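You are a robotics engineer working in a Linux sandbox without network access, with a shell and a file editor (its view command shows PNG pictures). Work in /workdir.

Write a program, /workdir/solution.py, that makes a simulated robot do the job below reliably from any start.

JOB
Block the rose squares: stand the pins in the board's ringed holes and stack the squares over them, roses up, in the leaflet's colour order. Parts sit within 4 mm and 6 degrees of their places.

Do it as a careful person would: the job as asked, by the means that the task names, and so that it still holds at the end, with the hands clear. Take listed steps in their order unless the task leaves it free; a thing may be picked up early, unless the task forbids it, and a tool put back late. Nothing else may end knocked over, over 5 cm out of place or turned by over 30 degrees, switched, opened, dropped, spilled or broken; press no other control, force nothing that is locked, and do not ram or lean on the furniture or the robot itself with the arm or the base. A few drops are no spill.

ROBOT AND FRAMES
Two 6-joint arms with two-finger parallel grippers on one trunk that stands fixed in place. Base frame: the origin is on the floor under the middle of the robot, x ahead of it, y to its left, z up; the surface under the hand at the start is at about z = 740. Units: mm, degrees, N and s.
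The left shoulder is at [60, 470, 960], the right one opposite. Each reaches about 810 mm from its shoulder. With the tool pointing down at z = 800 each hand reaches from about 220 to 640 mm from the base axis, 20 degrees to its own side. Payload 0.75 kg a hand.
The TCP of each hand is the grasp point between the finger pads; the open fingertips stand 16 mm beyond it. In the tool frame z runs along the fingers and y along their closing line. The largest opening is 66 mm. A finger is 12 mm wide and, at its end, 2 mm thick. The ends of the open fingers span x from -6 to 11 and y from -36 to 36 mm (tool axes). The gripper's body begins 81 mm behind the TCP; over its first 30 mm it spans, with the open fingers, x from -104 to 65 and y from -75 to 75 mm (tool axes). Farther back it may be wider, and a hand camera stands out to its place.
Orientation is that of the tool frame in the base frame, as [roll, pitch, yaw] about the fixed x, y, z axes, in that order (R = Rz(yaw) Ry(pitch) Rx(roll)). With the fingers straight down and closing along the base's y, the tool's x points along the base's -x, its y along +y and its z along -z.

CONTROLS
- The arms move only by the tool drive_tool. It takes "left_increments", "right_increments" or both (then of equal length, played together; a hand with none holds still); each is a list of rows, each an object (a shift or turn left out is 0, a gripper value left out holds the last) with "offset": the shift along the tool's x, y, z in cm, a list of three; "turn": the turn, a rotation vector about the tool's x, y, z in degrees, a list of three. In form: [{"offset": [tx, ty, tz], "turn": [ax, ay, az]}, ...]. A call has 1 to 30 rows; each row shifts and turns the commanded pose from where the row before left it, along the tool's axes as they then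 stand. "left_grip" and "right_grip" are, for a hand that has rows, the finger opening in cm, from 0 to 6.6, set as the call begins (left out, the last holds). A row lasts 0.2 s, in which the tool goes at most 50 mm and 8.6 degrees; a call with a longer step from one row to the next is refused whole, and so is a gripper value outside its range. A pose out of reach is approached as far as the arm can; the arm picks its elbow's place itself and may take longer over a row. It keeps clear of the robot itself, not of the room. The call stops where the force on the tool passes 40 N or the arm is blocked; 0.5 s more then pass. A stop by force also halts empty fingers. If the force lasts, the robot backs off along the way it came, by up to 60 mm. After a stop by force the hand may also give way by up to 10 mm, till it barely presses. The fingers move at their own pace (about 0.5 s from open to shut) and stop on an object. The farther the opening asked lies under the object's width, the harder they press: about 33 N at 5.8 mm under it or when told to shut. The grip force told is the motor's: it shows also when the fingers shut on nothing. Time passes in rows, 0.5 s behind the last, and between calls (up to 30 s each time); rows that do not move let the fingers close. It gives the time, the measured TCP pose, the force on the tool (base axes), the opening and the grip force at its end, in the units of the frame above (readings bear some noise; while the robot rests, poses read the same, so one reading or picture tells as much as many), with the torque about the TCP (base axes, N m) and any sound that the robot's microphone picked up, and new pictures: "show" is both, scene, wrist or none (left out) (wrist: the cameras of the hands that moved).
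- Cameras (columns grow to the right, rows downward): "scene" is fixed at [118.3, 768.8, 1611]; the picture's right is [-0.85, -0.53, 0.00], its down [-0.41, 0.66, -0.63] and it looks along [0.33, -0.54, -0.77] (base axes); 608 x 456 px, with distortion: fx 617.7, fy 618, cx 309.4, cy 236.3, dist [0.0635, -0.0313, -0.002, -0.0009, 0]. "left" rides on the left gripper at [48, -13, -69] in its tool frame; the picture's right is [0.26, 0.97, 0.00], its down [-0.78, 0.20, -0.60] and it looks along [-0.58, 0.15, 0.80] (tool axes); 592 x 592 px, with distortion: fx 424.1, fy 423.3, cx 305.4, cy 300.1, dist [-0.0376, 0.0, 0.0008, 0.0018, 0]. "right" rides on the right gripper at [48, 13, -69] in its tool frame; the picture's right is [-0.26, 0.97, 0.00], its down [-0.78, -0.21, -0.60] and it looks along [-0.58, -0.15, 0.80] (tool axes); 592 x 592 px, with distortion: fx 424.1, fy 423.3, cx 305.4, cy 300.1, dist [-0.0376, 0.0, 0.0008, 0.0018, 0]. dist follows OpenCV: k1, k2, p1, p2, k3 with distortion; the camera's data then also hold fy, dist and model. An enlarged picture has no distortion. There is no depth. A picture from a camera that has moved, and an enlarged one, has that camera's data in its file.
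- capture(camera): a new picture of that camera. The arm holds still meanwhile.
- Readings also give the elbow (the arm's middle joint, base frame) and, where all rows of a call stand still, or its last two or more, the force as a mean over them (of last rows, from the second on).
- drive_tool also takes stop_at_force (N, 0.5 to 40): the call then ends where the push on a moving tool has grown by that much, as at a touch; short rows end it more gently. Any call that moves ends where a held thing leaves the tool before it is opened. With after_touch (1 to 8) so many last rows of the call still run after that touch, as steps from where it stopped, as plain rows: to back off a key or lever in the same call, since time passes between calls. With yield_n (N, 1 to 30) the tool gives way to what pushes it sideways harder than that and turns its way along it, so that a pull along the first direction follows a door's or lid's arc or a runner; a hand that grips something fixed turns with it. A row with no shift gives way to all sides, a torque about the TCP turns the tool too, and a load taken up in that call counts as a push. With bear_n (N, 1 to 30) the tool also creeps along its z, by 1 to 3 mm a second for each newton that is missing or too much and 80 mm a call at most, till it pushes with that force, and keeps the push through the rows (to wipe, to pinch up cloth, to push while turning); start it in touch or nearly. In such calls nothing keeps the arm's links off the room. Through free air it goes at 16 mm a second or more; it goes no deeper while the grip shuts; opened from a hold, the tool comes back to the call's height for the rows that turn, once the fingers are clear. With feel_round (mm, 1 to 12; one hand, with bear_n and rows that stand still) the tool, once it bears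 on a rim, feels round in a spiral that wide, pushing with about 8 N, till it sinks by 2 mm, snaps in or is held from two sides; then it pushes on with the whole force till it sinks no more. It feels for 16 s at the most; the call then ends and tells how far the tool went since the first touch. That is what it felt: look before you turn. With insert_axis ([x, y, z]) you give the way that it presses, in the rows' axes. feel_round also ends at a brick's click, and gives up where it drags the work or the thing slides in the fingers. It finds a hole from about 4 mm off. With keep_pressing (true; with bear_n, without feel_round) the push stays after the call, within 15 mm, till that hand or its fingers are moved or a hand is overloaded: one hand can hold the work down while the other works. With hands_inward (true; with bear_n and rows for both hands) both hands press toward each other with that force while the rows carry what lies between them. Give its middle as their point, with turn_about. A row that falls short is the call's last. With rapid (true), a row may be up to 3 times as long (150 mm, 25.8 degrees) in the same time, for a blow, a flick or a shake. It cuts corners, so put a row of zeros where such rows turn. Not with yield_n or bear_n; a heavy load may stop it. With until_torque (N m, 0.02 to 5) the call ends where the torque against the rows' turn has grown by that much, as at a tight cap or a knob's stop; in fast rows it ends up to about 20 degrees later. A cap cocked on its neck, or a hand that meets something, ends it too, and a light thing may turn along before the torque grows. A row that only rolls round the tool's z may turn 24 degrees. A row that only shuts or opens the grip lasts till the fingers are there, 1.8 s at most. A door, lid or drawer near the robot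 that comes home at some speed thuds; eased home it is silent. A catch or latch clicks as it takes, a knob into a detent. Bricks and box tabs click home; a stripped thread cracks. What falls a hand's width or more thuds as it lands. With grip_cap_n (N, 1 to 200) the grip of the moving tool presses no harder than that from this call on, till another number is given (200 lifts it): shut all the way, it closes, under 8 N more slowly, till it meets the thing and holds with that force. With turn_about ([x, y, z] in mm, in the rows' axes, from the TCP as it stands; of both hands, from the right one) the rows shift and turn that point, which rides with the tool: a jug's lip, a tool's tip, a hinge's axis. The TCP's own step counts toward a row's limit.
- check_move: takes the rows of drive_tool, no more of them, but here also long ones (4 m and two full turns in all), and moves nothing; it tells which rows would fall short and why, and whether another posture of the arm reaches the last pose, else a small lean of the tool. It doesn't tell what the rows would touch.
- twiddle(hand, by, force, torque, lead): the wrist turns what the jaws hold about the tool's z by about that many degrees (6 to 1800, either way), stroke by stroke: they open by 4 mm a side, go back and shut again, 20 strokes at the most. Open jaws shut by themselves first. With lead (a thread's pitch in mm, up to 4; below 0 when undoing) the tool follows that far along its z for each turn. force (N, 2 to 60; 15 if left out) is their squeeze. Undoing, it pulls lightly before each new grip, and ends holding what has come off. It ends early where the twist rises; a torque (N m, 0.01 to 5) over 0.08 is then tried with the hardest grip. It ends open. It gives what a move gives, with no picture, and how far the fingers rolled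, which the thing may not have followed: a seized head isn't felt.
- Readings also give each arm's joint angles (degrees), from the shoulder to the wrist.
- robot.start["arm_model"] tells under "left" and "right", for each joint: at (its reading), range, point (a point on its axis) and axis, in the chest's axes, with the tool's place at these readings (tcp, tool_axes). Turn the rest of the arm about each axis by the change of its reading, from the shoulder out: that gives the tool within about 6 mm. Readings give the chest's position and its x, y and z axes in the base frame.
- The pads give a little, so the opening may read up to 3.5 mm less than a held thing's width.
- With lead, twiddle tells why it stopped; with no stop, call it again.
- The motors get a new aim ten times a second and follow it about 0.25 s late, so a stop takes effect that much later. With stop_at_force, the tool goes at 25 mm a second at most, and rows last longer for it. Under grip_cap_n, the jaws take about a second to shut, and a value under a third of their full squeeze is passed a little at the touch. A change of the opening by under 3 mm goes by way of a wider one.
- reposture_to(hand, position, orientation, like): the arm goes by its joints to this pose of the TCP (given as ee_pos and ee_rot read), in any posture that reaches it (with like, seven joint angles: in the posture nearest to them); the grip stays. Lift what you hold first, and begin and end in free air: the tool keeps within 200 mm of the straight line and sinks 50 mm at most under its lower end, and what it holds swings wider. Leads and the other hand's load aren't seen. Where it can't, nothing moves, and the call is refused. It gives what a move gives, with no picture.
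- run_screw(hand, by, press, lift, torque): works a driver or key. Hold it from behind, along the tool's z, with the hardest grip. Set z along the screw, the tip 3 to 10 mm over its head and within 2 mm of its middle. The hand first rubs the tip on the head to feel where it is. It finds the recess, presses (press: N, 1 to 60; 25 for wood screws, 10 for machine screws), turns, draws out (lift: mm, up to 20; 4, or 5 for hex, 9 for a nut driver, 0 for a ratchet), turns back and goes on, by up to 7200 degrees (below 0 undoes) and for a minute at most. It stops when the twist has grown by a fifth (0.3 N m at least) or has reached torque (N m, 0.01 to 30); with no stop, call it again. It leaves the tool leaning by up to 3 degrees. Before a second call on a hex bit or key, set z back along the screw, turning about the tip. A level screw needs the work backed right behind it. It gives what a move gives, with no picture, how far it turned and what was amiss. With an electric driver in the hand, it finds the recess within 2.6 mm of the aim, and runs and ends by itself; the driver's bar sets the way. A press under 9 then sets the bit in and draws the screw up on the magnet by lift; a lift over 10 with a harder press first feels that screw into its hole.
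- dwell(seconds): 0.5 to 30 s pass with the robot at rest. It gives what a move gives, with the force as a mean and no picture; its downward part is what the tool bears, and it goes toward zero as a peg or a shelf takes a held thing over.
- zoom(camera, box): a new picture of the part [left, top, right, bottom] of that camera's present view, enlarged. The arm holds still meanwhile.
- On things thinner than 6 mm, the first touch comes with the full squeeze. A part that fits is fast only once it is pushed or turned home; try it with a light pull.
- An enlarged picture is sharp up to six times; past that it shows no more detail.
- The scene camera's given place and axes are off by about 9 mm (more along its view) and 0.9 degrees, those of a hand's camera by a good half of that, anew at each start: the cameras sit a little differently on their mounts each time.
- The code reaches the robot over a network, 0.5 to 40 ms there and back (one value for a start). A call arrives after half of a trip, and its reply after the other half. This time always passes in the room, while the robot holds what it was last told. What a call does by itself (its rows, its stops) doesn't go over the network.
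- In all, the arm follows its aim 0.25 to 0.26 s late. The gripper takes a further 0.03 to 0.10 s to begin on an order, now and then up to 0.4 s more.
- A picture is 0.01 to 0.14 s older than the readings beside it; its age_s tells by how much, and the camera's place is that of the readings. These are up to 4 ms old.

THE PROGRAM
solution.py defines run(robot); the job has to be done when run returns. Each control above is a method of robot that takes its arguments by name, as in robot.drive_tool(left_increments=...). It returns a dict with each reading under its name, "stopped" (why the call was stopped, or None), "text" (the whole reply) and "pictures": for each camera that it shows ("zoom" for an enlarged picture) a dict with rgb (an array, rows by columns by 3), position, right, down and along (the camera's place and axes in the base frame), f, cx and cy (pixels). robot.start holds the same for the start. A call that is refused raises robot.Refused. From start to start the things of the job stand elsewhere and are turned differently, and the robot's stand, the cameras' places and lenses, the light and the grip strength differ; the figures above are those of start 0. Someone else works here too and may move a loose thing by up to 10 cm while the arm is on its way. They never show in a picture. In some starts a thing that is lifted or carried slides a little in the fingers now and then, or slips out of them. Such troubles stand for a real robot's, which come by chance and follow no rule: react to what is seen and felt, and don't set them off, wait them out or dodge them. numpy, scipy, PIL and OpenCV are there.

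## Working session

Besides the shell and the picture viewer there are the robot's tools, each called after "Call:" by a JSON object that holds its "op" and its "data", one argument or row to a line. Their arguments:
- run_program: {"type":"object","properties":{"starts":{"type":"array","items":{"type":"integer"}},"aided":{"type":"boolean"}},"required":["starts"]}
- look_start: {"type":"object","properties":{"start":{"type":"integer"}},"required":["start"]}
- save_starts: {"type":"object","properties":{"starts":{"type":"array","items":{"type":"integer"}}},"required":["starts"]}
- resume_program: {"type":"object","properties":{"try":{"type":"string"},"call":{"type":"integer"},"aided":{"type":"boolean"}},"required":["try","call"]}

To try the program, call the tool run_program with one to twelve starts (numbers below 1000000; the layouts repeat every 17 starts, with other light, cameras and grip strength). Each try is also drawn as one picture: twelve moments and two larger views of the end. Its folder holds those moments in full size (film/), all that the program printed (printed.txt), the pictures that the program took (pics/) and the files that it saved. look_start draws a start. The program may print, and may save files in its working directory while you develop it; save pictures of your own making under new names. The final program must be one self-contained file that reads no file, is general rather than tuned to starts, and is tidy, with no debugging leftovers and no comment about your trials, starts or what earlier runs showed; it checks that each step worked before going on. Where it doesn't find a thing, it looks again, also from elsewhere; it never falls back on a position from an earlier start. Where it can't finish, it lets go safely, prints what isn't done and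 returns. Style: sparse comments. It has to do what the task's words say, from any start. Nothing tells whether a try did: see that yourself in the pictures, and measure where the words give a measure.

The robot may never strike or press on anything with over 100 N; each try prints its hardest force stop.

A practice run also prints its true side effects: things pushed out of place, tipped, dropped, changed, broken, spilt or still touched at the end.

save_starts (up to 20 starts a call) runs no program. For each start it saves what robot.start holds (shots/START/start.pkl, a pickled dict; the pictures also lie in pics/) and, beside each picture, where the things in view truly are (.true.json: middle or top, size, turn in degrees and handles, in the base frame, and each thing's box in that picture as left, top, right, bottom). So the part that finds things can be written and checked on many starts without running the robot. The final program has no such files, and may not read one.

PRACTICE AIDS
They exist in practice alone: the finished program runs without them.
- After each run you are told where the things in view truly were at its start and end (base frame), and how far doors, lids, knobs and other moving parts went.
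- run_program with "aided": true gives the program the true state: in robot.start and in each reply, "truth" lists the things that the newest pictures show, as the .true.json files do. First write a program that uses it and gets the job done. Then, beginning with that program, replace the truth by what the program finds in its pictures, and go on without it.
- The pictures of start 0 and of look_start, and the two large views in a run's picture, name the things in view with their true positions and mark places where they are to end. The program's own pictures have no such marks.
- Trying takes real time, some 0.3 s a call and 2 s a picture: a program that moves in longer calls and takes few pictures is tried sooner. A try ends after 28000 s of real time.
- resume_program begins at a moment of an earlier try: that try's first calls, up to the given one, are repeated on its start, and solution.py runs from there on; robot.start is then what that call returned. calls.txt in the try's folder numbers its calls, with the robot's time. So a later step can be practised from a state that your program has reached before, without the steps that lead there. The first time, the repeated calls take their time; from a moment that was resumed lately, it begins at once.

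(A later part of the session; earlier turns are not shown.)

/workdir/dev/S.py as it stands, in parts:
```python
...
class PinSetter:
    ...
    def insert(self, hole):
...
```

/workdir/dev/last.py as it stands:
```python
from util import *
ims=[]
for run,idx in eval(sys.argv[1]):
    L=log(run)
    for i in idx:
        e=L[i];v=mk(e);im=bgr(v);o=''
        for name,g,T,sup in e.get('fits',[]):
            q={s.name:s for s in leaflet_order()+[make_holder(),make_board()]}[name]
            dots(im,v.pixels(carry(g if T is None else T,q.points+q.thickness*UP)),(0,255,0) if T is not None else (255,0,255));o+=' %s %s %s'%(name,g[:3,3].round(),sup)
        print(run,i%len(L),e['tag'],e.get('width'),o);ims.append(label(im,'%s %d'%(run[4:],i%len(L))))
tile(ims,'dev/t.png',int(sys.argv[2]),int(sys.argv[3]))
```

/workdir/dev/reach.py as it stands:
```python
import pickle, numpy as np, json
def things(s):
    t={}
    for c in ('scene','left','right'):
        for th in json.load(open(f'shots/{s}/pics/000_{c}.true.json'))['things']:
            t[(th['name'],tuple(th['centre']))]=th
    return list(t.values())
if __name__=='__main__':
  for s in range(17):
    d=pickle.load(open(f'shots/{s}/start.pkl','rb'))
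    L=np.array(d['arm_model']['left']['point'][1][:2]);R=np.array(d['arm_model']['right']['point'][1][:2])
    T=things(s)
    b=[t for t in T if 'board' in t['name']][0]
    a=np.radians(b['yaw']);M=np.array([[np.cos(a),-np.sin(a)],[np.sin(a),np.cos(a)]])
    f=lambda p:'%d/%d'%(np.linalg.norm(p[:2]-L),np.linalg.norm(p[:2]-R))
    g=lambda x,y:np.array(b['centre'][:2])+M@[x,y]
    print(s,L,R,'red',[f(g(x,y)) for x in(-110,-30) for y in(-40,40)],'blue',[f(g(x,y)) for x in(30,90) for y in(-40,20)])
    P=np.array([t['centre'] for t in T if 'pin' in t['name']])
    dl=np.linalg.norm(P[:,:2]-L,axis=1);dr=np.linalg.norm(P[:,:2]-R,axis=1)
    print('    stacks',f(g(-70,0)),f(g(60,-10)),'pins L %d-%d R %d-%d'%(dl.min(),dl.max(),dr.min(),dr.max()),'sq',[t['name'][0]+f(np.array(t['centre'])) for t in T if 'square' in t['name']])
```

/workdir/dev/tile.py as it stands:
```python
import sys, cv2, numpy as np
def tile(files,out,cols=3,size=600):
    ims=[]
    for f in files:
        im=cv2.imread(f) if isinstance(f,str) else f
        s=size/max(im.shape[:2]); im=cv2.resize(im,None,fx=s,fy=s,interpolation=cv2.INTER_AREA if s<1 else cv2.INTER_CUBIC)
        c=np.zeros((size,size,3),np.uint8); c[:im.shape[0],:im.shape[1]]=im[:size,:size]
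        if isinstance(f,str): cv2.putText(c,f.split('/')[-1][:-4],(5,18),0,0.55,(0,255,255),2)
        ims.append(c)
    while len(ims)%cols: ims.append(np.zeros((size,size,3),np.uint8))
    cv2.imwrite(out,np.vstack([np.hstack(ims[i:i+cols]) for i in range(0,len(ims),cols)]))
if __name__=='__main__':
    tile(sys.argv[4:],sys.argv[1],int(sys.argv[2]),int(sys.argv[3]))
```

Call:
{"op": "run_program", "data": {
  "starts": [2,6,8,11,12,13,14,15,16],
  "aided": true
}}

```text
start 2: the program ran to its end; ended at 952 s after 771 calls; force stops 0; side effects: none; picture: runs/027_start2/film.png
truly, at the start (base frame, mm): blocking board middle [528.0, 113.0, 752.0], turned -88.0 degrees; blocking pin middle [362.0, 176.0, 789.0], turned -88.0 degrees; blocking pin middle [398.0, 177.0, 789.0], turned -88.0 degrees; blocking pin middle [364.0, 136.0, 789.0], turned -88.0 degrees; blocking pin middle [400.0, 137.0, 789.0], turned -88.0 degrees; large rose square middle [336.0, 302.0, 747.0], turned -105.0 degrees; large rose square middle [519.0, -113.0, 747.0], turned -70.0 degrees; large rose square middle [504.0, 350.0, 747.0], turned -89.0 degrees; large rose square middle [332.0, -147.0, 747.0], turned 38.0 degrees; blocking pin middle [365.0, 96.0, 789.0], turned -88.0 degrees; blocking pin middle [401.0, 97.0, 789.0], turned -88.0 degrees; blocking pin middle [367.0, 56.0, 789.0], turned -88.0 degrees; blocking pin middle [403.0, 57.0, 789.0], turned -88.0 degrees; small rose square middle [400.0, -299.0, 747.0], turned -82.0 degrees; small rose square middle [374.0, 440.0, 747.0], turned -137.0 degrees; small rose square middle [526.0, -273.0, 747.0], turned -55.0 degrees
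truly, at the end (base frame, mm): blocking board middle [528.0, 113.0, 752.0], turned -88.0 degrees; blocking pin middle [566.0, 145.0, 790.0], turned -77.0 degrees; blocking pin middle [562.0, 225.0, 789.0], turned -73.0 degrees; blocking pin middle [486.0, 141.0, 790.0], turned -80.0 degrees; blocking pin middle [482.0, 221.0, 790.0], turned -72.0 degrees; large rose square middle [523.0, 182.0, 772.0], turned -88.0 degrees; large rose square middle [522.0, 182.0, 787.0], turned 2.0 degrees; large rose square middle [524.0, 184.0, 802.0], turned -88.0 degrees; large rose square middle [522.0, 184.0, 817.0], turned 92.0 degrees; blocking pin middle [551.0, 24.0, 789.0], turned -82.0 degrees; blocking pin middle [549.0, 83.0, 789.0], turned -80.0 degrees; blocking pin middle [491.0, 21.0, 789.0], turned -85.0 degrees; blocking pin middle [489.0, 81.0, 789.0], turned -83.0 degrees; small rose square middle [519.0, 52.0, 772.0], turned 2.0 degrees; small rose square middle [519.0, 53.0, 787.0], turned -178.0 degrees; small rose square middle [518.0, 52.0, 802.0], turned 2.0 degrees
1 1 1 1 1 1 1 1 [T the teal square is not where it was 78 439] (moved teal square 79 [-22 -21]) te; >r blue bl; >r yellow ye; or; pu; >r green gr; pi; Done: the pins stand in the ringed holes and the squares are stacked over them.
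160 952

start 6: the program ran to its end; ended at 1003 s after 798 calls; force stops 0; side effects: none; picture: runs/027_start6/film.png
truly, at the start (base frame, mm): blocking board middle [634.0, 97.0, 752.0], turned -88.0 degrees; blocking pin middle [388.0, 89.0, 789.0], turned -87.0 degrees; blocking pin middle [424.0, 90.0, 789.0], turned -87.0 degrees; blocking pin middle [390.0, 49.0, 789.0], turned -87.0 degrees; blocking pin middle [426.0, 50.0, 789.0], turned -87.0 degrees; large rose square middle [456.0, 240.0, 747.0], turned -29.0 degrees; large rose square middle [648.0, -191.0, 747.0], turned -19.0 degrees; large rose square middle [680.0, 309.0, 747.0], turned -18.0 degrees; large rose square middle [436.0, -146.0, 747.0], turned -1.0 degrees; blocking pin middle [392.0, 9.0, 789.0], turned -87.0 degrees; blocking pin middle [428.0, 11.0, 789.0], turned -87.0 degrees; blocking pin middle [394.0, -31.0, 789.0], turned -87.0 degrees; blocking pin middle [430.0, -29.0, 789.0], turned -87.0 degrees; small rose square middle [435.0, -336.0, 747.0], turned -147.0 degrees; small rose square middle [591.0, 450.0, 747.0], turned -174.0 degrees; small rose square middle [609.0, -338.0, 747.0], turned 92.0 degrees
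truly, at the end (base frame, mm): blocking board middle [633.0, 97.0, 752.0], turned -88.0 degrees; blocking pin middle [672.0, 129.0, 790.0], turned -70.0 degrees; blocking pin middle [669.0, 209.0, 789.0], turned -67.0 degrees; blocking pin middle [593.0, 126.0, 789.0], turned -74.0 degrees; blocking pin middle [590.0, 206.0, 789.0], turned -67.0 degrees; large rose square middle [630.0, 167.0, 772.0], turned 2.0 degrees; large rose square middle [629.0, 168.0, 787.0], turned 2.0 degrees; large rose square middle [629.0, 168.0, 802.0], turned 2.0 degrees; large rose square middle [630.0, 168.0, 817.0], turned 2.0 degrees; blocking pin middle [656.0, 9.0, 790.0], turned -76.0 degrees; blocking pin middle [653.0, 68.0, 790.0], turned -73.0 degrees; blocking pin middle [596.0, 6.0, 790.0], turned -73.0 degrees; blocking pin middle [593.0, 66.0, 790.0], turned -73.0 degrees; small rose square middle [624.0, 36.0, 772.0], turned -88.0 degrees; small rose square middle [624.0, 38.0, 787.0], turned 92.0 degrees; small rose square middle [625.0, 37.0, 802.0], turned -178.0 degrees
1 1 1 1 1 1 1 1 te; >r blue (slid 94 [ 0 -5  1] [ 0  1 -1]) bl; >l pink >r yellow (slid 115 [-4 -5 -1] [-5  8  1]) ye; or; pu; >r green gr; pi; Done: the pins stand in the ringed holes and the squares are stacked over them.
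162 1003

start 8: the program ran to its end; ended at 981 s after 788 calls; force stops 0; side effects: none; picture: runs/027_start8/film.png
truly, at the start (base frame, mm): blocking board middle [556.0, 157.0, 752.0], turned -89.0 degrees; blocking pin middle [384.0, 267.0, 789.0], turned -108.0 degrees; blocking pin middle [418.0, 255.0, 789.0], turned -108.0 degrees; blocking pin middle [372.0, 229.0, 789.0], turned -108.0 degrees; blocking pin middle [406.0, 217.0, 789.0], turned -108.0 degrees; large rose square middle [369.0, 378.0, 747.0], turned -67.0 degrees; large rose square middle [563.0, -113.0, 747.0], turned -71.0 degrees; large rose square middle [522.0, 443.0, 747.0], turned -168.0 degrees; large rose square middle [379.0, -99.0, 747.0], turned -128.0 degrees; blocking pin middle [359.0, 191.0, 789.0], turned -108.0 degrees; blocking pin middle [393.0, 179.0, 789.0], turned -108.0 degrees; blocking pin middle [347.0, 153.0, 789.0], turned -108.0 degrees; blocking pin middle [381.0, 141.0, 789.0], turned -108.0 degrees; small rose square middle [363.0, -240.0, 747.0], turned 86.0 degrees; small rose square middle [354.0, 512.0, 747.0], turned 159.0 degrees; small rose square middle [468.0, -236.0, 747.0], turned -85.0 degrees
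truly, at the end (base frame, mm): blocking board middle [556.0, 157.0, 752.0], turned -89.0 degrees; blocking pin middle [595.0, 188.0, 789.0], turned -104.0 degrees; blocking pin middle [513.0, 266.0, 789.0], turned -100.0 degrees; blocking pin middle [593.0, 268.0, 789.0], turned -96.0 degrees; large rose square middle [552.0, 227.0, 772.0], turned -89.0 degrees; large rose square middle [553.0, 226.0, 787.0], turned 2.0 degrees; large rose square middle [554.0, 227.0, 802.0], turned -178.0 degrees; large rose square middle [552.0, 229.0, 817.0], turned -89.0 degrees; blocking pin middle [515.0, 186.0, 789.0], turned -103.0 degrees; blocking pin middle [516.0, 126.0, 790.0], turned -112.0 degrees; small rose square middle [546.0, 99.0, 772.0], turned 90.0 degrees; small rose square middle [545.0, 96.0, 787.0], turned 92.0 degrees; small rose square middle [546.0, 96.0, 802.0], turned 1.0 degrees; mobile spiral middle [369.0, -464.0, 754.0], turned -90.0 degrees; mobile spiral middle [369.0, -530.0, 754.0], turned -90.0 degrees; mobile spiral middle [369.0, -398.0, 754.0], turned -90.0 degrees
1 1 1 1 1 1 1 1 te; >r blue bl; >r yellow ye; or; pu; >r green gr; pi; Done: the pins stand in the ringed holes and the squares are stacked over them.
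163 981

start 11: the program ran to its end; ended at 979 s after 793 calls; force stops 0; side effects: none; picture: runs/027_start11/film.png
truly, at the start (base frame, mm): blocking board middle [511.0, 106.0, 752.0], turned -100.0 degrees; blocking pin middle [308.0, 206.0, 789.0], turned -91.0 degrees; blocking pin middle [344.0, 206.0, 789.0], turned -91.0 degrees; blocking pin middle [308.0, 166.0, 789.0], turned -91.0 degrees; blocking pin middle [344.0, 166.0, 789.0], turned -91.0 degrees; large rose square middle [317.0, 373.0, 747.0], turned 98.0 degrees; large rose square middle [502.0, -117.0, 747.0], turned -99.0 degrees; large rose square middle [570.0, 323.0, 747.0], turned 84.0 degrees; large rose square middle [344.0, -136.0, 747.0], turned -7.0 degrees; blocking pin middle [307.0, 126.0, 789.0], turned -91.0 degrees; blocking pin middle [343.0, 126.0, 789.0], turned -91.0 degrees; blocking pin middle [306.0, 86.0, 789.0], turned -91.0 degrees; blocking pin middle [342.0, 86.0, 789.0], turned -91.0 degrees; small rose square middle [347.0, -287.0, 747.0], turned -171.0 degrees; small rose square middle [446.0, 405.0, 747.0], turned -154.0 degrees; small rose square middle [499.0, -274.0, 747.0], turned 168.0 degrees
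truly, at the end (base frame, mm): blocking board middle [511.0, 106.0, 752.0], turned -100.0 degrees; blocking pin middle [556.0, 129.0, 789.0], turned -79.0 degrees; blocking pin middle [569.0, 207.0, 789.0], turned -76.0 degrees; blocking pin middle [477.0, 142.0, 789.0], turned -81.0 degrees; blocking pin middle [491.0, 221.0, 789.0], turned -76.0 degrees; large rose square middle [521.0, 176.0, 772.0], turned 80.0 degrees; large rose square middle [521.0, 174.0, 787.0], turned -100.0 degrees; large rose square middle [524.0, 175.0, 802.0], turned 80.0 degrees; large rose square middle [525.0, 174.0, 817.0], turned -10.0 degrees; blocking pin middle [514.0, 14.0, 790.0], turned -86.0 degrees; blocking pin middle [526.0, 73.0, 789.0], turned -84.0 degrees; blocking pin middle [455.0, 24.0, 790.0], turned -86.0 degrees; blocking pin middle [467.0, 83.0, 789.0], turned -85.0 degrees; small rose square middle [491.0, 50.0, 772.0], turned -100.0 degrees; small rose square middle [489.0, 50.0, 787.0], turned 170.0 degrees; small rose square middle [491.0, 47.0, 802.0], turned 170.0 degrees
1 1 1 1 1 1 1 1 te; >r blue bl; >r yellow ye; or; pu; >r green gr; pi; Done: the pins stand in the ringed holes and the squares are stacked over them.
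159 979

start 12: the program ran to its end; ended at 1033 s after 838 calls; force stops 0; side effects: none; picture: runs/027_start12/film.png
truly, at the start (base frame, mm): blocking board middle [523.0, 161.0, 752.0], turned -91.0 degrees; blocking pin middle [302.0, 142.0, 789.0], turned -66.0 degrees; blocking pin middle [335.0, 157.0, 789.0], turned -66.0 degrees; blocking pin middle [318.0, 106.0, 789.0], turned -66.0 degrees; blocking pin middle [351.0, 121.0, 789.0], turned -66.0 degrees; large rose square middle [337.0, 348.0, 747.0], turned -87.0 degrees; large rose square middle [525.0, -58.0, 747.0], turned -104.0 degrees; large rose square middle [542.0, 410.0, 747.0], turned -102.0 degrees; large rose square middle [340.0, -110.0, 747.0], turned -143.0 degrees; blocking pin middle [335.0, 69.0, 789.0], turned -66.0 degrees; blocking pin middle [368.0, 84.0, 789.0], turned -66.0 degrees; blocking pin middle [351.0, 33.0, 789.0], turned -66.0 degrees; blocking pin middle [384.0, 48.0, 789.0], turned -66.0 degrees; small rose square middle [327.0, -248.0, 747.0], turned 177.0 degrees; small rose square middle [367.0, 500.0, 747.0], turned 101.0 degrees; small rose square middle [602.0, -200.0, 747.0], turned -136.0 degrees
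truly, at the end (base frame, mm): blocking board middle [523.0, 161.0, 752.0], turned -91.0 degrees; blocking pin middle [563.0, 192.0, 790.0], turned -46.0 degrees; blocking pin middle [564.0, 271.0, 789.0], turned -37.0 degrees; blocking pin middle [484.0, 193.0, 790.0], turned -46.0 degrees; blocking pin middle [485.0, 273.0, 790.0], turned -43.0 degrees; large rose square middle [522.0, 232.0, 772.0], turned -90.0 degrees; large rose square middle [522.0, 233.0, 787.0], turned -91.0 degrees; large rose square middle [523.0, 232.0, 802.0], turned -91.0 degrees; large rose square middle [525.0, 233.0, 817.0], turned -90.0 degrees; blocking pin middle [543.0, 131.0, 789.0], turned -49.0 degrees; blocking pin middle [483.0, 131.0, 789.0], turned -53.0 degrees; small rose square middle [513.0, 101.0, 772.0], turned -90.0 degrees; small rose square middle [512.0, 102.0, 787.0], turned 89.0 degrees; small rose square middle [511.0, 101.0, 802.0], turned -90.0 degrees; mobile spiral middle [369.0, -464.0, 754.0], turned -90.0 degrees; mobile spiral middle [369.0, -398.0, 754.0], turned -90.0 degrees
1 1 1 1 1 1 1 1 te; >r blue bl; >r yellow ye; or; (slid 132 [ 0 -2  0] [-4 -1  1]) [T the purple square has turned in the fingers 134 782] >l purple (slid 141 [ 1 -3  1] [-9 -1  0]) pu; [T the green square is not where it was 149 873] (moved green square 151 [-42  65]) >r green gr; pi; Done: the pins stand in the ringed holes and the squares are stacked over them.
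176 1032

start 13: the program ran to its end; ended at 1421 s after 1225 calls; force stops 0; side effects: blocking green on the floor; picture: runs/027_start13/film.png
truly, at the start (base frame, mm): blocking board middle [538.0, 150.0, 752.0], turned -90.0 degrees; blocking pin middle [341.0, 171.0, 789.0], turned -81.0 degrees; blocking pin middle [377.0, 177.0, 789.0], turned -81.0 degrees; blocking pin middle [347.0, 132.0, 789.0], turned -81.0 degrees; blocking pin middle [383.0, 138.0, 789.0], turned -81.0 degrees; large rose square middle [347.0, 373.0, 747.0], turned 179.0 degrees; large rose square middle [513.0, -67.0, 747.0], turned -8.0 degrees; large rose square middle [573.0, 392.0, 747.0], turned 132.0 degrees; large rose square middle [347.0, -96.0, 747.0], turned 76.0 degrees; blocking pin middle [354.0, 92.0, 789.0], turned -81.0 degrees; blocking pin middle [389.0, 98.0, 789.0], turned -81.0 degrees; blocking pin middle [360.0, 53.0, 789.0], turned -81.0 degrees; blocking pin middle [396.0, 59.0, 789.0], turned -81.0 degrees; small rose square middle [319.0, -231.0, 747.0], turned -132.0 degrees; small rose square middle [403.0, 577.0, 747.0], turned 136.0 degrees; small rose square middle [666.0, -162.0, 747.0], turned -12.0 degrees
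truly, at the end (base frame, mm): blocking board middle [538.0, 150.0, 752.0], turned -90.0 degrees; blocking pin middle [578.0, 179.0, 790.0], turned -67.0 degrees; blocking pin middle [577.0, 260.0, 790.0], turned -64.0 degrees; blocking pin middle [498.0, 259.0, 789.0], turned -68.0 degrees; large rose square middle [537.0, 219.0, 772.0], turned -180.0 degrees; large rose square middle [537.0, 220.0, 787.0], turned 90.0 degrees; large rose square middle [537.0, 221.0, 802.0], turned 90.0 degrees; large rose square middle [347.0, -96.0, 747.0], turned 76.0 degrees; blocking pin middle [558.0, 59.0, 790.0], turned -70.0 degrees; blocking pin middle [558.0, 119.0, 790.0], turned -76.0 degrees; small rose square middle [527.0, 89.0, 772.0], turned 0.0 degrees; small rose square middle [527.0, 90.0, 787.0], turned 90.0 degrees; small rose square middle [266.0, 168.0, 7.0], turned 18.0 degrees; mobile spiral middle [369.0, -464.0, 754.0], turned -90.0 degrees; mobile spiral middle [369.0, -530.0, 754.0], turned -90.0 degrees; mobile spiral middle [369.0, -398.0, 754.0], turned -90.0 degrees
[T a pin or its hole is out of reach 21 76] [T a pin or its hole is out of reach 28 96] (moved pin block 40 [ 155 -379]) 1 1 1 1 1 1 1 1 te; >r blue bl; >r yellow ye; or; pu; (slid 158 [ 0 -4  1] [ 1  0 -2]) >r green [T the right hand did not get to its place 160 882]   STOPPED drive_tool stopped in row 14 (right hand): the held thing left the tool; the commanded pose is now the measured one
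>r green [T the right hand did not get to its place 160 894] [T the green square was not found 186 1004] [T the green square was not found 212 1108] [T the green square was not found 238 1212] [T the green square was not found 264 1315] [T the green square was not found 290 1419] Not done, as the green square was not found: 0 pins to stand; to stack: green square, pink square.
290 1421

start 14: the program ran to its end; ended at 972 s after 779 calls; force stops 0; side effects: none; picture: runs/027_start14/film.png
truly, at the start (base frame, mm): blocking board middle [581.0, 112.0, 752.0], turned -88.0 degrees; blocking pin middle [381.0, 174.0, 789.0], turned -78.0 degrees; blocking pin middle [416.0, 181.0, 789.0], turned -78.0 degrees; blocking pin middle [389.0, 135.0, 789.0], turned -78.0 degrees; blocking pin middle [425.0, 142.0, 789.0], turned -78.0 degrees; large rose square middle [403.0, 306.0, 747.0], turned 89.0 degrees; large rose square middle [578.0, -94.0, 747.0], turned -88.0 degrees; large rose square middle [600.0, 346.0, 747.0], turned -164.0 degrees; large rose square middle [427.0, -107.0, 747.0], turned 52.0 degrees; blocking pin middle [398.0, 96.0, 789.0], turned -78.0 degrees; blocking pin middle [433.0, 103.0, 789.0], turned -78.0 degrees; blocking pin middle [406.0, 57.0, 789.0], turned -78.0 degrees; blocking pin middle [441.0, 64.0, 789.0], turned -78.0 degrees; small rose square middle [401.0, -258.0, 747.0], turned -144.0 degrees; small rose square middle [453.0, 448.0, 747.0], turned -1.0 degrees; small rose square middle [604.0, -277.0, 747.0], turned 60.0 degrees
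truly, at the end (base frame, mm): blocking board middle [581.0, 112.0, 752.0], turned -88.0 degrees; blocking pin middle [620.0, 144.0, 789.0], turned -72.0 degrees; blocking pin middle [617.0, 224.0, 789.0], turned -66.0 degrees; blocking pin middle [540.0, 141.0, 789.0], turned -76.0 degrees; blocking pin middle [537.0, 220.0, 789.0], turned -69.0 degrees; large rose square middle [578.0, 182.0, 772.0], turned 92.0 degrees; large rose square middle [577.0, 182.0, 787.0], turned -88.0 degrees; large rose square middle [576.0, 183.0, 802.0], turned -178.0 degrees; large rose square middle [578.0, 182.0, 817.0], turned 92.0 degrees; blocking pin middle [605.0, 23.0, 789.0], turned -70.0 degrees; blocking pin middle [602.0, 83.0, 789.0], turned -76.0 degrees; blocking pin middle [545.0, 21.0, 789.0], turned -71.0 degrees; blocking pin middle [543.0, 81.0, 789.0], turned -75.0 degrees; small rose square middle [572.0, 53.0, 772.0], turned -88.0 degrees; small rose square middle [572.0, 51.0, 787.0], turned -88.0 degrees; small rose square middle [572.0, 52.0, 802.0], turned 92.0 degrees
1 1 1 1 1 1 1 1 te; >l pink >r blue bl; >r yellow ye; or; pu; >r green gr; pi; Done: the pins stand in the ringed holes and the squares are stacked over them.
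161 972

start 15: the program ran to its end; ended at 1259 s after 992 calls; force stops 0; side effects: none; picture: runs/027_start15/film.png
truly, at the start (base frame, mm): blocking board middle [644.0, 103.0, 752.0], turned -99.0 degrees; blocking pin middle [413.0, 171.0, 789.0], turned -86.0 degrees; blocking pin middle [449.0, 174.0, 789.0], turned -86.0 degrees; blocking pin middle [416.0, 132.0, 789.0], turned -86.0 degrees; blocking pin middle [452.0, 134.0, 789.0], turned -86.0 degrees; large rose square middle [461.0, 291.0, 747.0], turned -109.0 degrees; large rose square middle [667.0, -132.0, 747.0], turned -116.0 degrees; large rose square middle [654.0, 342.0, 747.0], turned -157.0 degrees; large rose square middle [487.0, -124.0, 747.0], turned 20.0 degrees; blocking pin middle [419.0, 92.0, 789.0], turned -86.0 degrees; blocking pin middle [455.0, 94.0, 789.0], turned -86.0 degrees; blocking pin middle [422.0, 52.0, 789.0], turned -86.0 degrees; blocking pin middle [458.0, 54.0, 789.0], turned -86.0 degrees; small rose square middle [428.0, -266.0, 747.0], turned -59.0 degrees; small rose square middle [494.0, 479.0, 747.0], turned 84.0 degrees; small rose square middle [625.0, -292.0, 747.0], turned 5.0 degrees
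truly, at the end (base frame, mm): blocking board middle [644.0, 103.0, 752.0], turned -99.0 degrees; blocking pin middle [688.0, 127.0, 789.0], turned -83.0 degrees; blocking pin middle [700.0, 206.0, 789.0], turned -79.0 degrees; blocking pin middle [609.0, 138.0, 789.0], turned -74.0 degrees; blocking pin middle [621.0, 218.0, 789.0], turned -68.0 degrees; large rose square middle [653.0, 173.0, 772.0], turned 171.0 degrees; large rose square middle [653.0, 174.0, 787.0], turned -9.0 degrees; large rose square middle [653.0, 174.0, 802.0], turned 171.0 degrees; large rose square middle [655.0, 174.0, 817.0], turned -9.0 degrees; blocking pin middle [650.0, 12.0, 790.0], turned -114.0 degrees; blocking pin middle [659.0, 70.0, 789.0], turned -78.0 degrees; blocking pin middle [590.0, 21.0, 790.0], turned -84.0 degrees; blocking pin middle [600.0, 80.0, 790.0], turned -78.0 degrees; small rose square middle [625.0, 45.0, 772.0], turned -9.0 degrees; small rose square middle [625.0, 48.0, 787.0], turned 81.0 degrees; small rose square middle [624.0, 47.0, 802.0], turned 82.0 degrees
1 1 1 1 1 2 1 2 te; >r blue bl; >r pink (slid 122 [ 3 -2  2] [0 0 0]) >r yellow [T the left hand did not get to its place 131 856] >l yellow ye; (slid 146 [-1  1  0] [ 1  0 -4]) or; pu; >r green (slid 170 [ 0  1 -2] [ 1 -3 -1]) gr; >r pink pi; Done: the pins stand in the ringed holes and the squares are stacked over them.
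189 1259

start 16: the program ran to its end; ended at 1051 s after 845 calls; force stops 0; side effects: none; picture: runs/027_start16/film.png
truly, at the start (base frame, mm): blocking board middle [534.0, 73.0, 752.0], turned -84.0 degrees; blocking pin middle [306.0, 124.0, 789.0], turned -64.0 degrees; blocking pin middle [338.0, 140.0, 789.0], turned -64.0 degrees; blocking pin middle [324.0, 88.0, 789.0], turned -64.0 degrees; blocking pin middle [356.0, 104.0, 789.0], turned -64.0 degrees; large rose square middle [340.0, 308.0, 747.0], turned -65.0 degrees; large rose square middle [612.0, -144.0, 747.0], turned -170.0 degrees; large rose square middle [480.0, 295.0, 747.0], turned -101.0 degrees; large rose square middle [370.0, -156.0, 747.0], turned 125.0 degrees; blocking pin middle [342.0, 53.0, 789.0], turned -64.0 degrees; blocking pin middle [374.0, 69.0, 789.0], turned -64.0 degrees; blocking pin middle [359.0, 17.0, 789.0], turned -64.0 degrees; blocking pin middle [391.0, 33.0, 789.0], turned -64.0 degrees; small rose square middle [330.0, -330.0, 747.0], turned 75.0 degrees; small rose square middle [478.0, 426.0, 747.0], turned 78.0 degrees; small rose square middle [532.0, -281.0, 747.0], turned -72.0 degrees
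truly, at the end (base frame, mm): blocking board middle [534.0, 73.0, 752.0], turned -84.0 degrees; blocking pin middle [569.0, 108.0, 790.0], turned -46.0 degrees; blocking pin middle [561.0, 187.0, 790.0], turned -42.0 degrees; blocking pin middle [491.0, 99.0, 790.0], turned -51.0 degrees; blocking pin middle [482.0, 178.0, 790.0], turned -47.0 degrees; large rose square middle [526.0, 142.0, 772.0], turned -84.0 degrees; large rose square middle [525.0, 146.0, 787.0], turned -84.0 degrees; large rose square middle [526.0, 143.0, 802.0], turned -84.0 degrees; large rose square middle [525.0, 142.0, 817.0], turned -174.0 degrees; blocking pin middle [564.0, -14.0, 789.0], turned -58.0 degrees; blocking pin middle [504.0, -21.0, 789.0], turned -60.0 degrees; blocking pin middle [557.0, 45.0, 789.0], turned -52.0 degrees; blocking pin middle [497.0, 39.0, 789.0], turned -57.0 degrees; small rose square middle [531.0, 12.0, 772.0], turned 96.0 degrees; small rose square middle [531.0, 14.0, 787.0], turned 97.0 degrees; small rose square middle [529.0, 12.0, 802.0], turned 6.0 degrees
1 1 1 1 1 1 1 1 te; (slid 87 [ 2 -3  0] [ 0  0 -1]) >r blue bl; >l pink (slid 108 [3 1 2] [0 0 0]) >r yellow ye; (slid 123 [ 0 -4  1] [0 0 0]) or; pu; >r green [T the green square is not where it was 147 932] (moved green square 148 [-29 -60]) (moved green square 149 [ 12 -13]) gr; pi; Done: the pins stand in the ringed holes and the squares are stacked over them.
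167 1051
```

```bash
cd /workdir && cat dev/m1.py dev/util.py && python3 dev/last.py "[('027_start13',[18,19,20,21,22,157,158,159])]" 4 400 && python3 - <<'EOF'
import pickle,numpy as np,sys
sys.path.insert(0,'dev')
from util import *
np.set_printoptions(precision=1,suppress=True,linewidth=200)
M=pickle.load(open('runs/027_start13/moves.pkl','rb'))
for m in M:
    if m['log'] in (159,160): print(m['log'],m['side'],m['T'][:3,3],m['e'],m['q'],np.array(m['F']),m['w'])
EOF
```

```text
from util import *
M=pickle.load(open(f'runs/{sys.argv[1]}/moves.pkl','rb'));A=Arm(Fake(0),'left')
for i in eval(sys.argv[2]):
    m=M[i];print(i,(m['T'][:3,3]-A.forward(m['q0'])[:3,3]).round(0),'z%.0f'%m['T'][2,3],m['e'].round(1),m['F'],(m['q']-m['cmd']).round(1),m['k'].get('free',''))
import pickle,sys,glob,time; sys.path.insert(0,'/workdir/dev')
from S import *
from reach import things
from tile import tile
np.set_printoptions(precision=2,suppress=True,linewidth=200)
def mk(e):
    v=View.__new__(View);v.__dict__.update(e)
    if v.rgb.ndim<3: v.rgb=cv2.imdecode(e['rgb'],1);v.open=cv2.imdecode(e['open'],0).astype(np.float32)
    else: v.open=np.ones(v.rgb.shape[:2],np.float32)
    v.rgb=v.rgb.astype(np.float32);return v
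def bgr(v): return np.ascontiguousarray(np.clip(v.rgb,0,255).astype(np.uint8)[...,::-1])
def dots(im,px,c=(0,255,0),r=1):
    for p in np.reshape(px,(-1,2)): cv2.circle(im,(int(np.clip(p[0],-1e4,1e4)*16),int(np.clip(p[1],-1e4,1e4)*16)),r*16,c,-1,cv2.LINE_AA,4)
    return im
def label(im,s): cv2.putText(im,str(s),(5,22),0,.7,(0,0,0),4);cv2.putText(im,str(s),(5,22),0,.7,(0,255,255),2);return im
class Fake:
    def __init__(s,n): s.start=pickle.load(open(f'/workdir/shots/{n%17}/start.pkl','rb'))
def log(run): return pickle.load(open(glob.glob(f'/workdir/runs/{run}/log.pkl')[-1],'rb'))
027_start13 18 cal 65.9  pin block [215. 498. 740.] [0.82] orange square [402. 572. 740.] [0.74]
027_start13 19 pin 65.9  pin block [228. 490. 740.] [0.0]
027_start13 20 pin 65.9  pin block [216. 485. 740.] [0.78]
027_start13 21 pin 65.9  pin block [235. 487. 740.] [0.0]
027_start13 22 pin 65.9  pin block [220. 484. 740.] [0.0]
027_start13 157 green 56.0  green square [ 657. -171.  738.] [0.91]
027_start13 158 green 36.5  green square [ 657. -171.  739.] [0.86]
027_start13 159 green 36.5  green square [260.  79. 850.] [0.82]
159 right [ 655.5 -173.3  776.7] [0.4 0.9 0.7] [26.2 59.2 54.7 -1.  30.5  1.4] [ 8.8  4.9 -1.1] (36.5, 36.5)
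159 right [ 655.8 -172.4  799.4] [0.1 0.3 1.6] [26.2 56.8 54.8 -0.8 32.9  1.2] [ 4.3  3.2 -1.3] (36.5, 36.5)
159 right [456.3 -48.7 800.9] [-0.5  1.1  1.7] [45.6 39.7 89.3  3.1 15.  -4.6] [ 1.4  1.4 -1.9] (36.5, 36.5)
159 right [455.8 -47.5 873.5] [-0.6  1.   0.9] [45.6 32.  87.3  2.8 24.6 -4.5] [-3.9 -2.6 -3.1] (36.5, 36.5)
159 right [256.7  74.9 874.3] [ 0.1 -0.6 -0.5] [68.9 31.2 88.6 -0.2 24.4 -1. ] [ 1.5  3.6 -1.6] (36.5, 36.5)
160 right [256.6  74.7 773.8] [ 0.9 -1.2 13. ] [68.9 40.9 90.4 -1.4 13.   0.4] [ 0.5 -0.1  5.2] (36.5, 36.5)
160 right [256.6  74.7 773.8] [ 0.1 -2.9 11.4] [68.9 40.9 90.6 -1.6 13.2  0.7] [-0.4 -2.2  3.6] (36.5, 36.5)
160 right [256.6  74.7 773.8] [-2.2 -9.4  7.2] [68.9 40.9 90.6 -1.8 15.4  1.1] [-1.3 -1.2  2. ] (36.5, 36.5)
160 right [256.6  74.7 773.8] [ -6.4 -21.5   0.4] [68.9 41.  90.3 -1.7 19.7  2.9] [-1.  -3.1  2. ] (36.5, 36.5)
160 right [256.6  74.7 773.8] [ -9.6 -29.9  -2.5] [68.8 40.9 89.9 -0.9 23.   3.3] [ 1.3  2.3 -0.5] (36.5, 36.5)
160 right [256.6  74.7 773.8] [-20.4 -57.9  -8.7] [68.8 40.4 89.8 -1.2 32.   5.6] [1.8 3.6 1.1] (36.5, 36.3)
160 right [239.8  23.9 876.7] [-14.4 -33.1 -58.1] [68.7 38.8 78.5  0.3 64.6  8. ] [4.1 8.  2.1] (36.3, 0.0)
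160 right [251.3  87.4 891.7] [-0.4 -0.1 -2.4] [ 66.8  32.5  82.6  17.1  32.4 -28.6] [0.5 2.3 1. ] (0.0, 0.0)
160 right [251.3  87.4 775. ] [-0.9 -4.1 11.4] [ 66.8  42.7  86.1  26.2  19.9 -38.6] [0.9 3.4 4.9] (0.0, 0.0)
160 right [251.3  87.4 775. ] [ 0.2 -7.   8.9] [ 66.8  42.8  86.2  24.4  20.1 -36.7] [1.1 3.5 2.3] (0.0, 0.0)
160 right [251.3  87.4 775. ] [ 0.  -7.2  8.6] [ 66.8  42.8  86.2  24.3  20.2 -36.5] [1.5 1.6 3.3] (0.0, 0.0)
160 right [251.3  87.4 775. ] [-0.1 -7.4  8.2] [ 66.8  42.8  86.2  24.3  20.1 -36.6] [1.4 1.3 2.4] (0.0, 0.0)
160 right [251.3  87.4 775. ] [-0.2 -7.6  7.9] [ 66.8  42.9  86.2  24.1  20.2 -36.4] [1.3 1.1 2.2] (0.0, 0.0)
160 right [251.3  87.4 775. ] [-0.3 -7.8  7.7] [ 66.8  42.9  86.3  24.2  20.1 -36.5] [0.7 0.9 2.8] (0.0, 0.0)
160 right [249.4  69.2 896.7] [-2.9 -5.1 -3.2] [ 66.8  31.   81.5  11.2  42.1 -23.9] [-1.6 -2.2 -2.3] (45.9, 45.9)
```

View /workdir/dev/t.png

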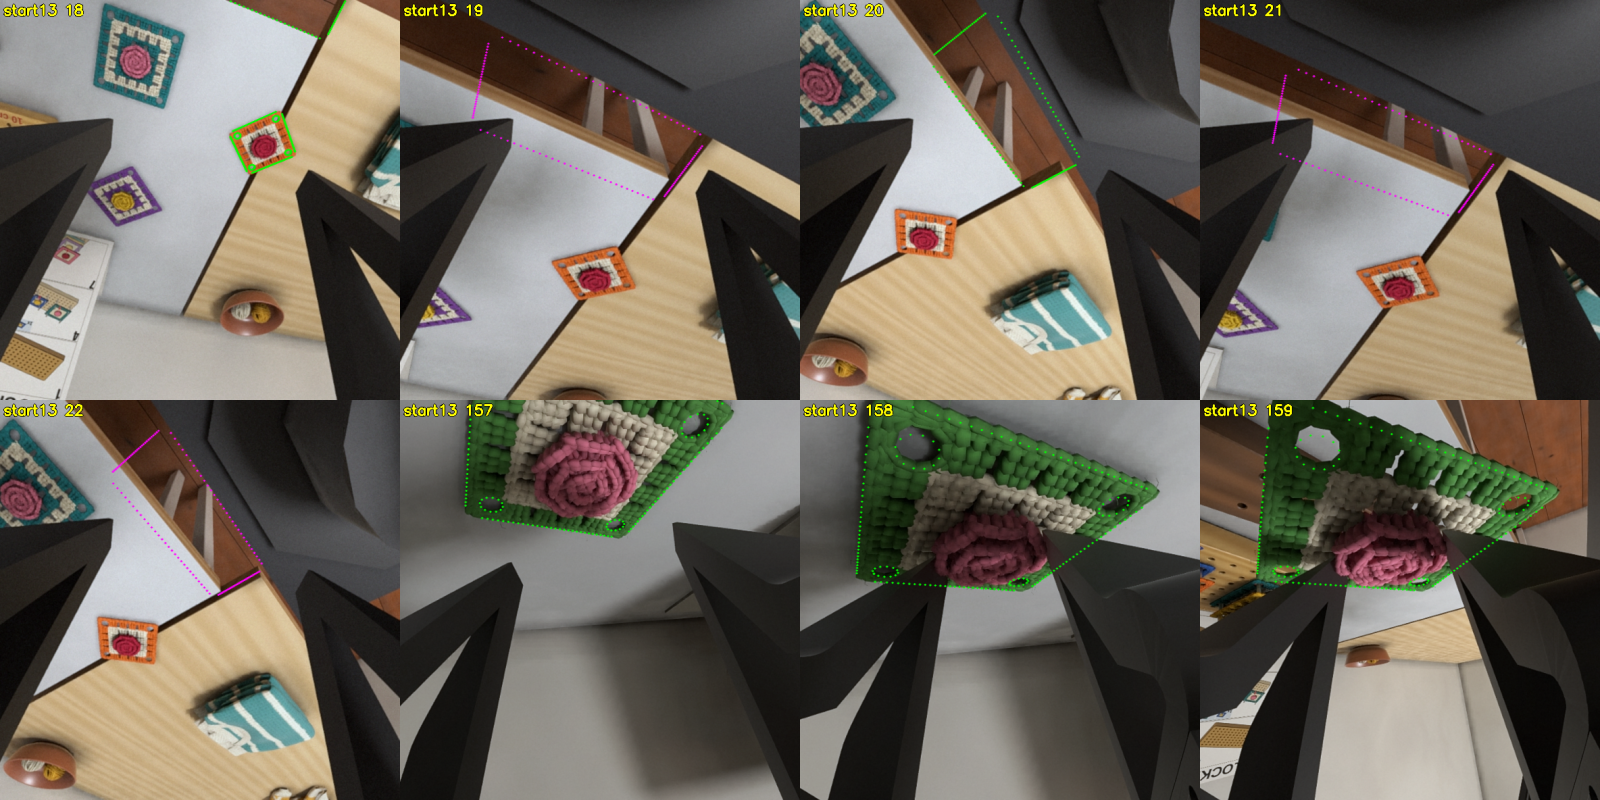

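```bash
cd /workdir && ls runs/027_start13 | head; grep -n "" runs/027_start13/calls.txt | awk 'NR>=0' | cut -c1-220 | grep -n -i -E "short|clear|block|stop|reach" | head; wc -l runs/027_start13/calls.txt; awk '$0 ~ / (87[0-9]|88[0-9])\.[0-9]/' runs/027_start13/calls.txt | cut -c1-200 | head -30
```

```text
calls.txt
film
film.png
log.pkl
moves.pkl
pics
printed.txt
solution.py
1225 runs/027_start13/calls.txt
722 870.5 s drive_tool
723 872.3 s drive_tool
724 874.9 s drive_tool
725 875.9 s dwell
726 875.9 s capture
727 877.7 s drive_tool
728 878.4 s drive_tool
729 879.3 s drive_tool
730 880.2 s drive_tool
731 880.9 s drive_tool
732 881.9 s drive_tool
733 885.1 s drive_tool
734 888.0 s drive_tool
735 889.7 s drive_tool
```

```bash
cd /workdir && cat > solution.py <<'EOF'
import numpy as np
from scipy.spatial.transform import Rotation
def run(robot):
    r=robot.dwell(seconds=0.5)
    R=Rotation.from_euler('xyz',r['right_ee_rot'],degrees=True).as_matrix()
    print(r['right_ee_pos'],r['right_joint angles'],r['right_elbow'],r['left_ee_pos'],r['left_elbow'])
    rows=[{'offset':(R.T@[0,0,-2.0]).tolist()}]*5
    c=robot.check_move(right_increments=rows)
    print({k:v for k,v in c.items() if k!='pictures'})
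    c=robot.check_move(right_increments=rows[:2])
    print({k:v for k,v in c.items() if k!='pictures'})
    c=robot.drive_tool(right_increments=rows,show='scene')
    print(c['text'][:900],c['stopped'],list(c))
EOF
```

```text
(no output)
```

Call:
{"op": "resume_program", "data": {
  "try": "runs/027_start13",
  "call": 725
}}

```text
start 13: the program ran to its end; ended at 878 s after 4 calls; force stops 0; side effects: blocking green is still touched; blocking green does not stay where it was left; picture: runs/028_start13/film.png
truly, at the start (base frame, mm): blocking board middle [538.0, 150.0, 752.0], turned -90.0 degrees; blocking pin middle [341.0, 171.0, 789.0], turned -81.0 degrees; blocking pin middle [377.0, 177.0, 789.0], turned -81.0 degrees; blocking pin middle [347.0, 132.0, 789.0], turned -81.0 degrees; blocking pin middle [383.0, 138.0, 789.0], turned -81.0 degrees; large rose square middle [347.0, 373.0, 747.0], turned 179.0 degrees; large rose square middle [513.0, -67.0, 747.0], turned -8.0 degrees; large rose square middle [573.0, 392.0, 747.0], turned 132.0 degrees; large rose square middle [347.0, -96.0, 747.0], turned 76.0 degrees; blocking pin middle [354.0, 92.0, 789.0], turned -81.0 degrees; blocking pin middle [389.0, 98.0, 789.0], turned -81.0 degrees; blocking pin middle [360.0, 53.0, 789.0], turned -81.0 degrees; blocking pin middle [396.0, 59.0, 789.0], turned -81.0 degrees; small rose square middle [319.0, -231.0, 747.0], turned -132.0 degrees; small rose square middle [403.0, 577.0, 747.0], turned 136.0 degrees; small rose square middle [666.0, -162.0, 747.0], turned -12.0 degrees
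truly, at the end (base frame, mm): blocking board middle [538.0, 150.0, 752.0], turned -90.0 degrees; blocking pin middle [578.0, 179.0, 790.0], turned -67.0 degrees; blocking pin middle [577.0, 260.0, 790.0], turned -64.0 degrees; blocking pin middle [498.0, 180.0, 790.0], turned -74.0 degrees; blocking pin middle [498.0, 259.0, 789.0], turned -68.0 degrees; large rose square middle [537.0, 219.0, 772.0], turned -180.0 degrees; large rose square middle [537.0, 220.0, 787.0], turned 90.0 degrees; large rose square middle [537.0, 221.0, 802.0], turned 90.0 degrees; large rose square middle [347.0, -96.0, 747.0], turned 76.0 degrees; blocking pin middle [558.0, 59.0, 790.0], turned -70.0 degrees; blocking pin middle [558.0, 119.0, 790.0], turned -76.0 degrees; blocking pin middle [498.0, 119.0, 790.0], turned -69.0 degrees; small rose square middle [527.0, 89.0, 772.0], turned 0.0 degrees; small rose square middle [527.0, 90.0, 787.0], turned 90.0 degrees; small rose square middle [268.0, 86.0, 774.0], turned 30.0 degrees; pin block middle [371.0, 115.0, 752.0], turned -80.0 degrees
[259.9, 80.6, 874.5] [70.3, 31.5, 0.0, 88.2, -1.8, 24.1, -1.0] [130.1, -274.8, 1185.0] [317.6, 478.6, 1033.4] [18.8, 470.1, 1263.0]
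{'stopped': None, 'text': 'every row is in reach', 'every row is in reach': ''}
{'stopped': None, 'text': 'every row is in reach', 'every row is in reach': ''}
time_s: 878.4
left_ee_pos: [317.6, 478.6, 1033.4]
left_ee_rot: [177.9, 0.1, 178.9]
left_ft_force: [2.9, 0.5, 0.2]
left_ft_torque: [0.06, -0.04, 0.03]
left_gripper_width: 65.9
left_gripper_force: 0.0
left_joint angles: [-0.3, -19.0, 0.0, 114.7, -2.1, 84.1, -1.2]
left_elbow: [18.8, 470.1, 1263.0]
right_ee_pos: [261.8, 85.5, 788.6]
right_ee_rot: [-177.2, 37.6, -106.4]
right_ft_force: [0.4, -0.1, 4.6]
right_ft_torque: [-0.25, 0.14, -0.05]
right_gripper_width: 36.5
right_gripper_force: 32.6
right_joint angles: [70.3, 41.6, 0.0, 89.7, -4.2, 11.1, 1.5]
right_elbow: [142.1, -241.0, 1144.9]
right joints allow a turn about the tool's z of: [120.0, 0.0]
chest position: [-0.0, 0.1, 960.0]
chest axes: [[1.0, 0.0, 0.0], [0.0, 1.0, 0.0], [0.0, 0.0, 1.0]] None ['stopped', 'text', 'time_s', 'left_ee_pos', 'left_ee_rot', 'left_ft_force', 'left_ft_torque', 'left_gripper_width', 'left_gripper_force', 'left_joint angles', 'left_elbow', 'right_ee_pos', 'right_ee_rot', 'right_ft_force', 'right_ft_torque', 'right_gripper_width', 'right_gripper_force', 'right_joint angles', 'right_elbow', "right joints allow a turn about the tool's z of", 'chest position', 'chest axes', 'pictures']
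```

```bash
cd /workdir && ls runs/028_start13/film runs/028_start13/pics | head -40; python3 -c "
import pickle;s=pickle.load(open('shots/13/start.pkl','rb'));print(s['arm_model']['right'])"
```

```text
runs/028_start13/film:
00_0s.png
01_36s.png
02_70s.png
03_104s.png
04_150s.png
05_211s.png
06_328s.png
07_453s.png
08_593s.png
09_694s.png
10_811s.png
11_878s.png

runs/028_start13/pics:
786_scene.json
786_scene.png
{'at': [52.34, 19.14, 0.0, 67.18, -0.01, 94.46, 52.28], 'range': [[-175.0, 175.0], [-104.0, 70.0], [0.0, 0.0], [2.0, 178.0], [-175.0, 175.0], [-105.0, 126.0], [-175.0, 175.0]], 'point': [[60.0, -470.0, -48.1], [60.0, -470.0, 0.0], [60.0, -470.0, 0.0], [154.5, -347.6, 263.9], [276.4, -189.6, 276.7], [337.4, -110.6, 283.1], [336.5, -111.7, 178.4]], 'axis': [[0.0, 0.0, 1.0], [-0.7916, 0.611, 0.0], [0.0, 0.0, 0.0], [-0.7916, 0.611, 0.0], [0.6097, 0.79, 0.0641], [-0.7916, 0.611, -0.0002], [-0.0081, -0.0109, -0.9999]], 'slides': [False, False, False, False, False, False, False], 'tcp': [335.8, -112.8, 83.4], 'tool_axes': [[-1.0, -0.0002, 0.0074], [-0.0003, 0.9999, -0.0109], [-0.0073, -0.0109, -0.9999]]}
```

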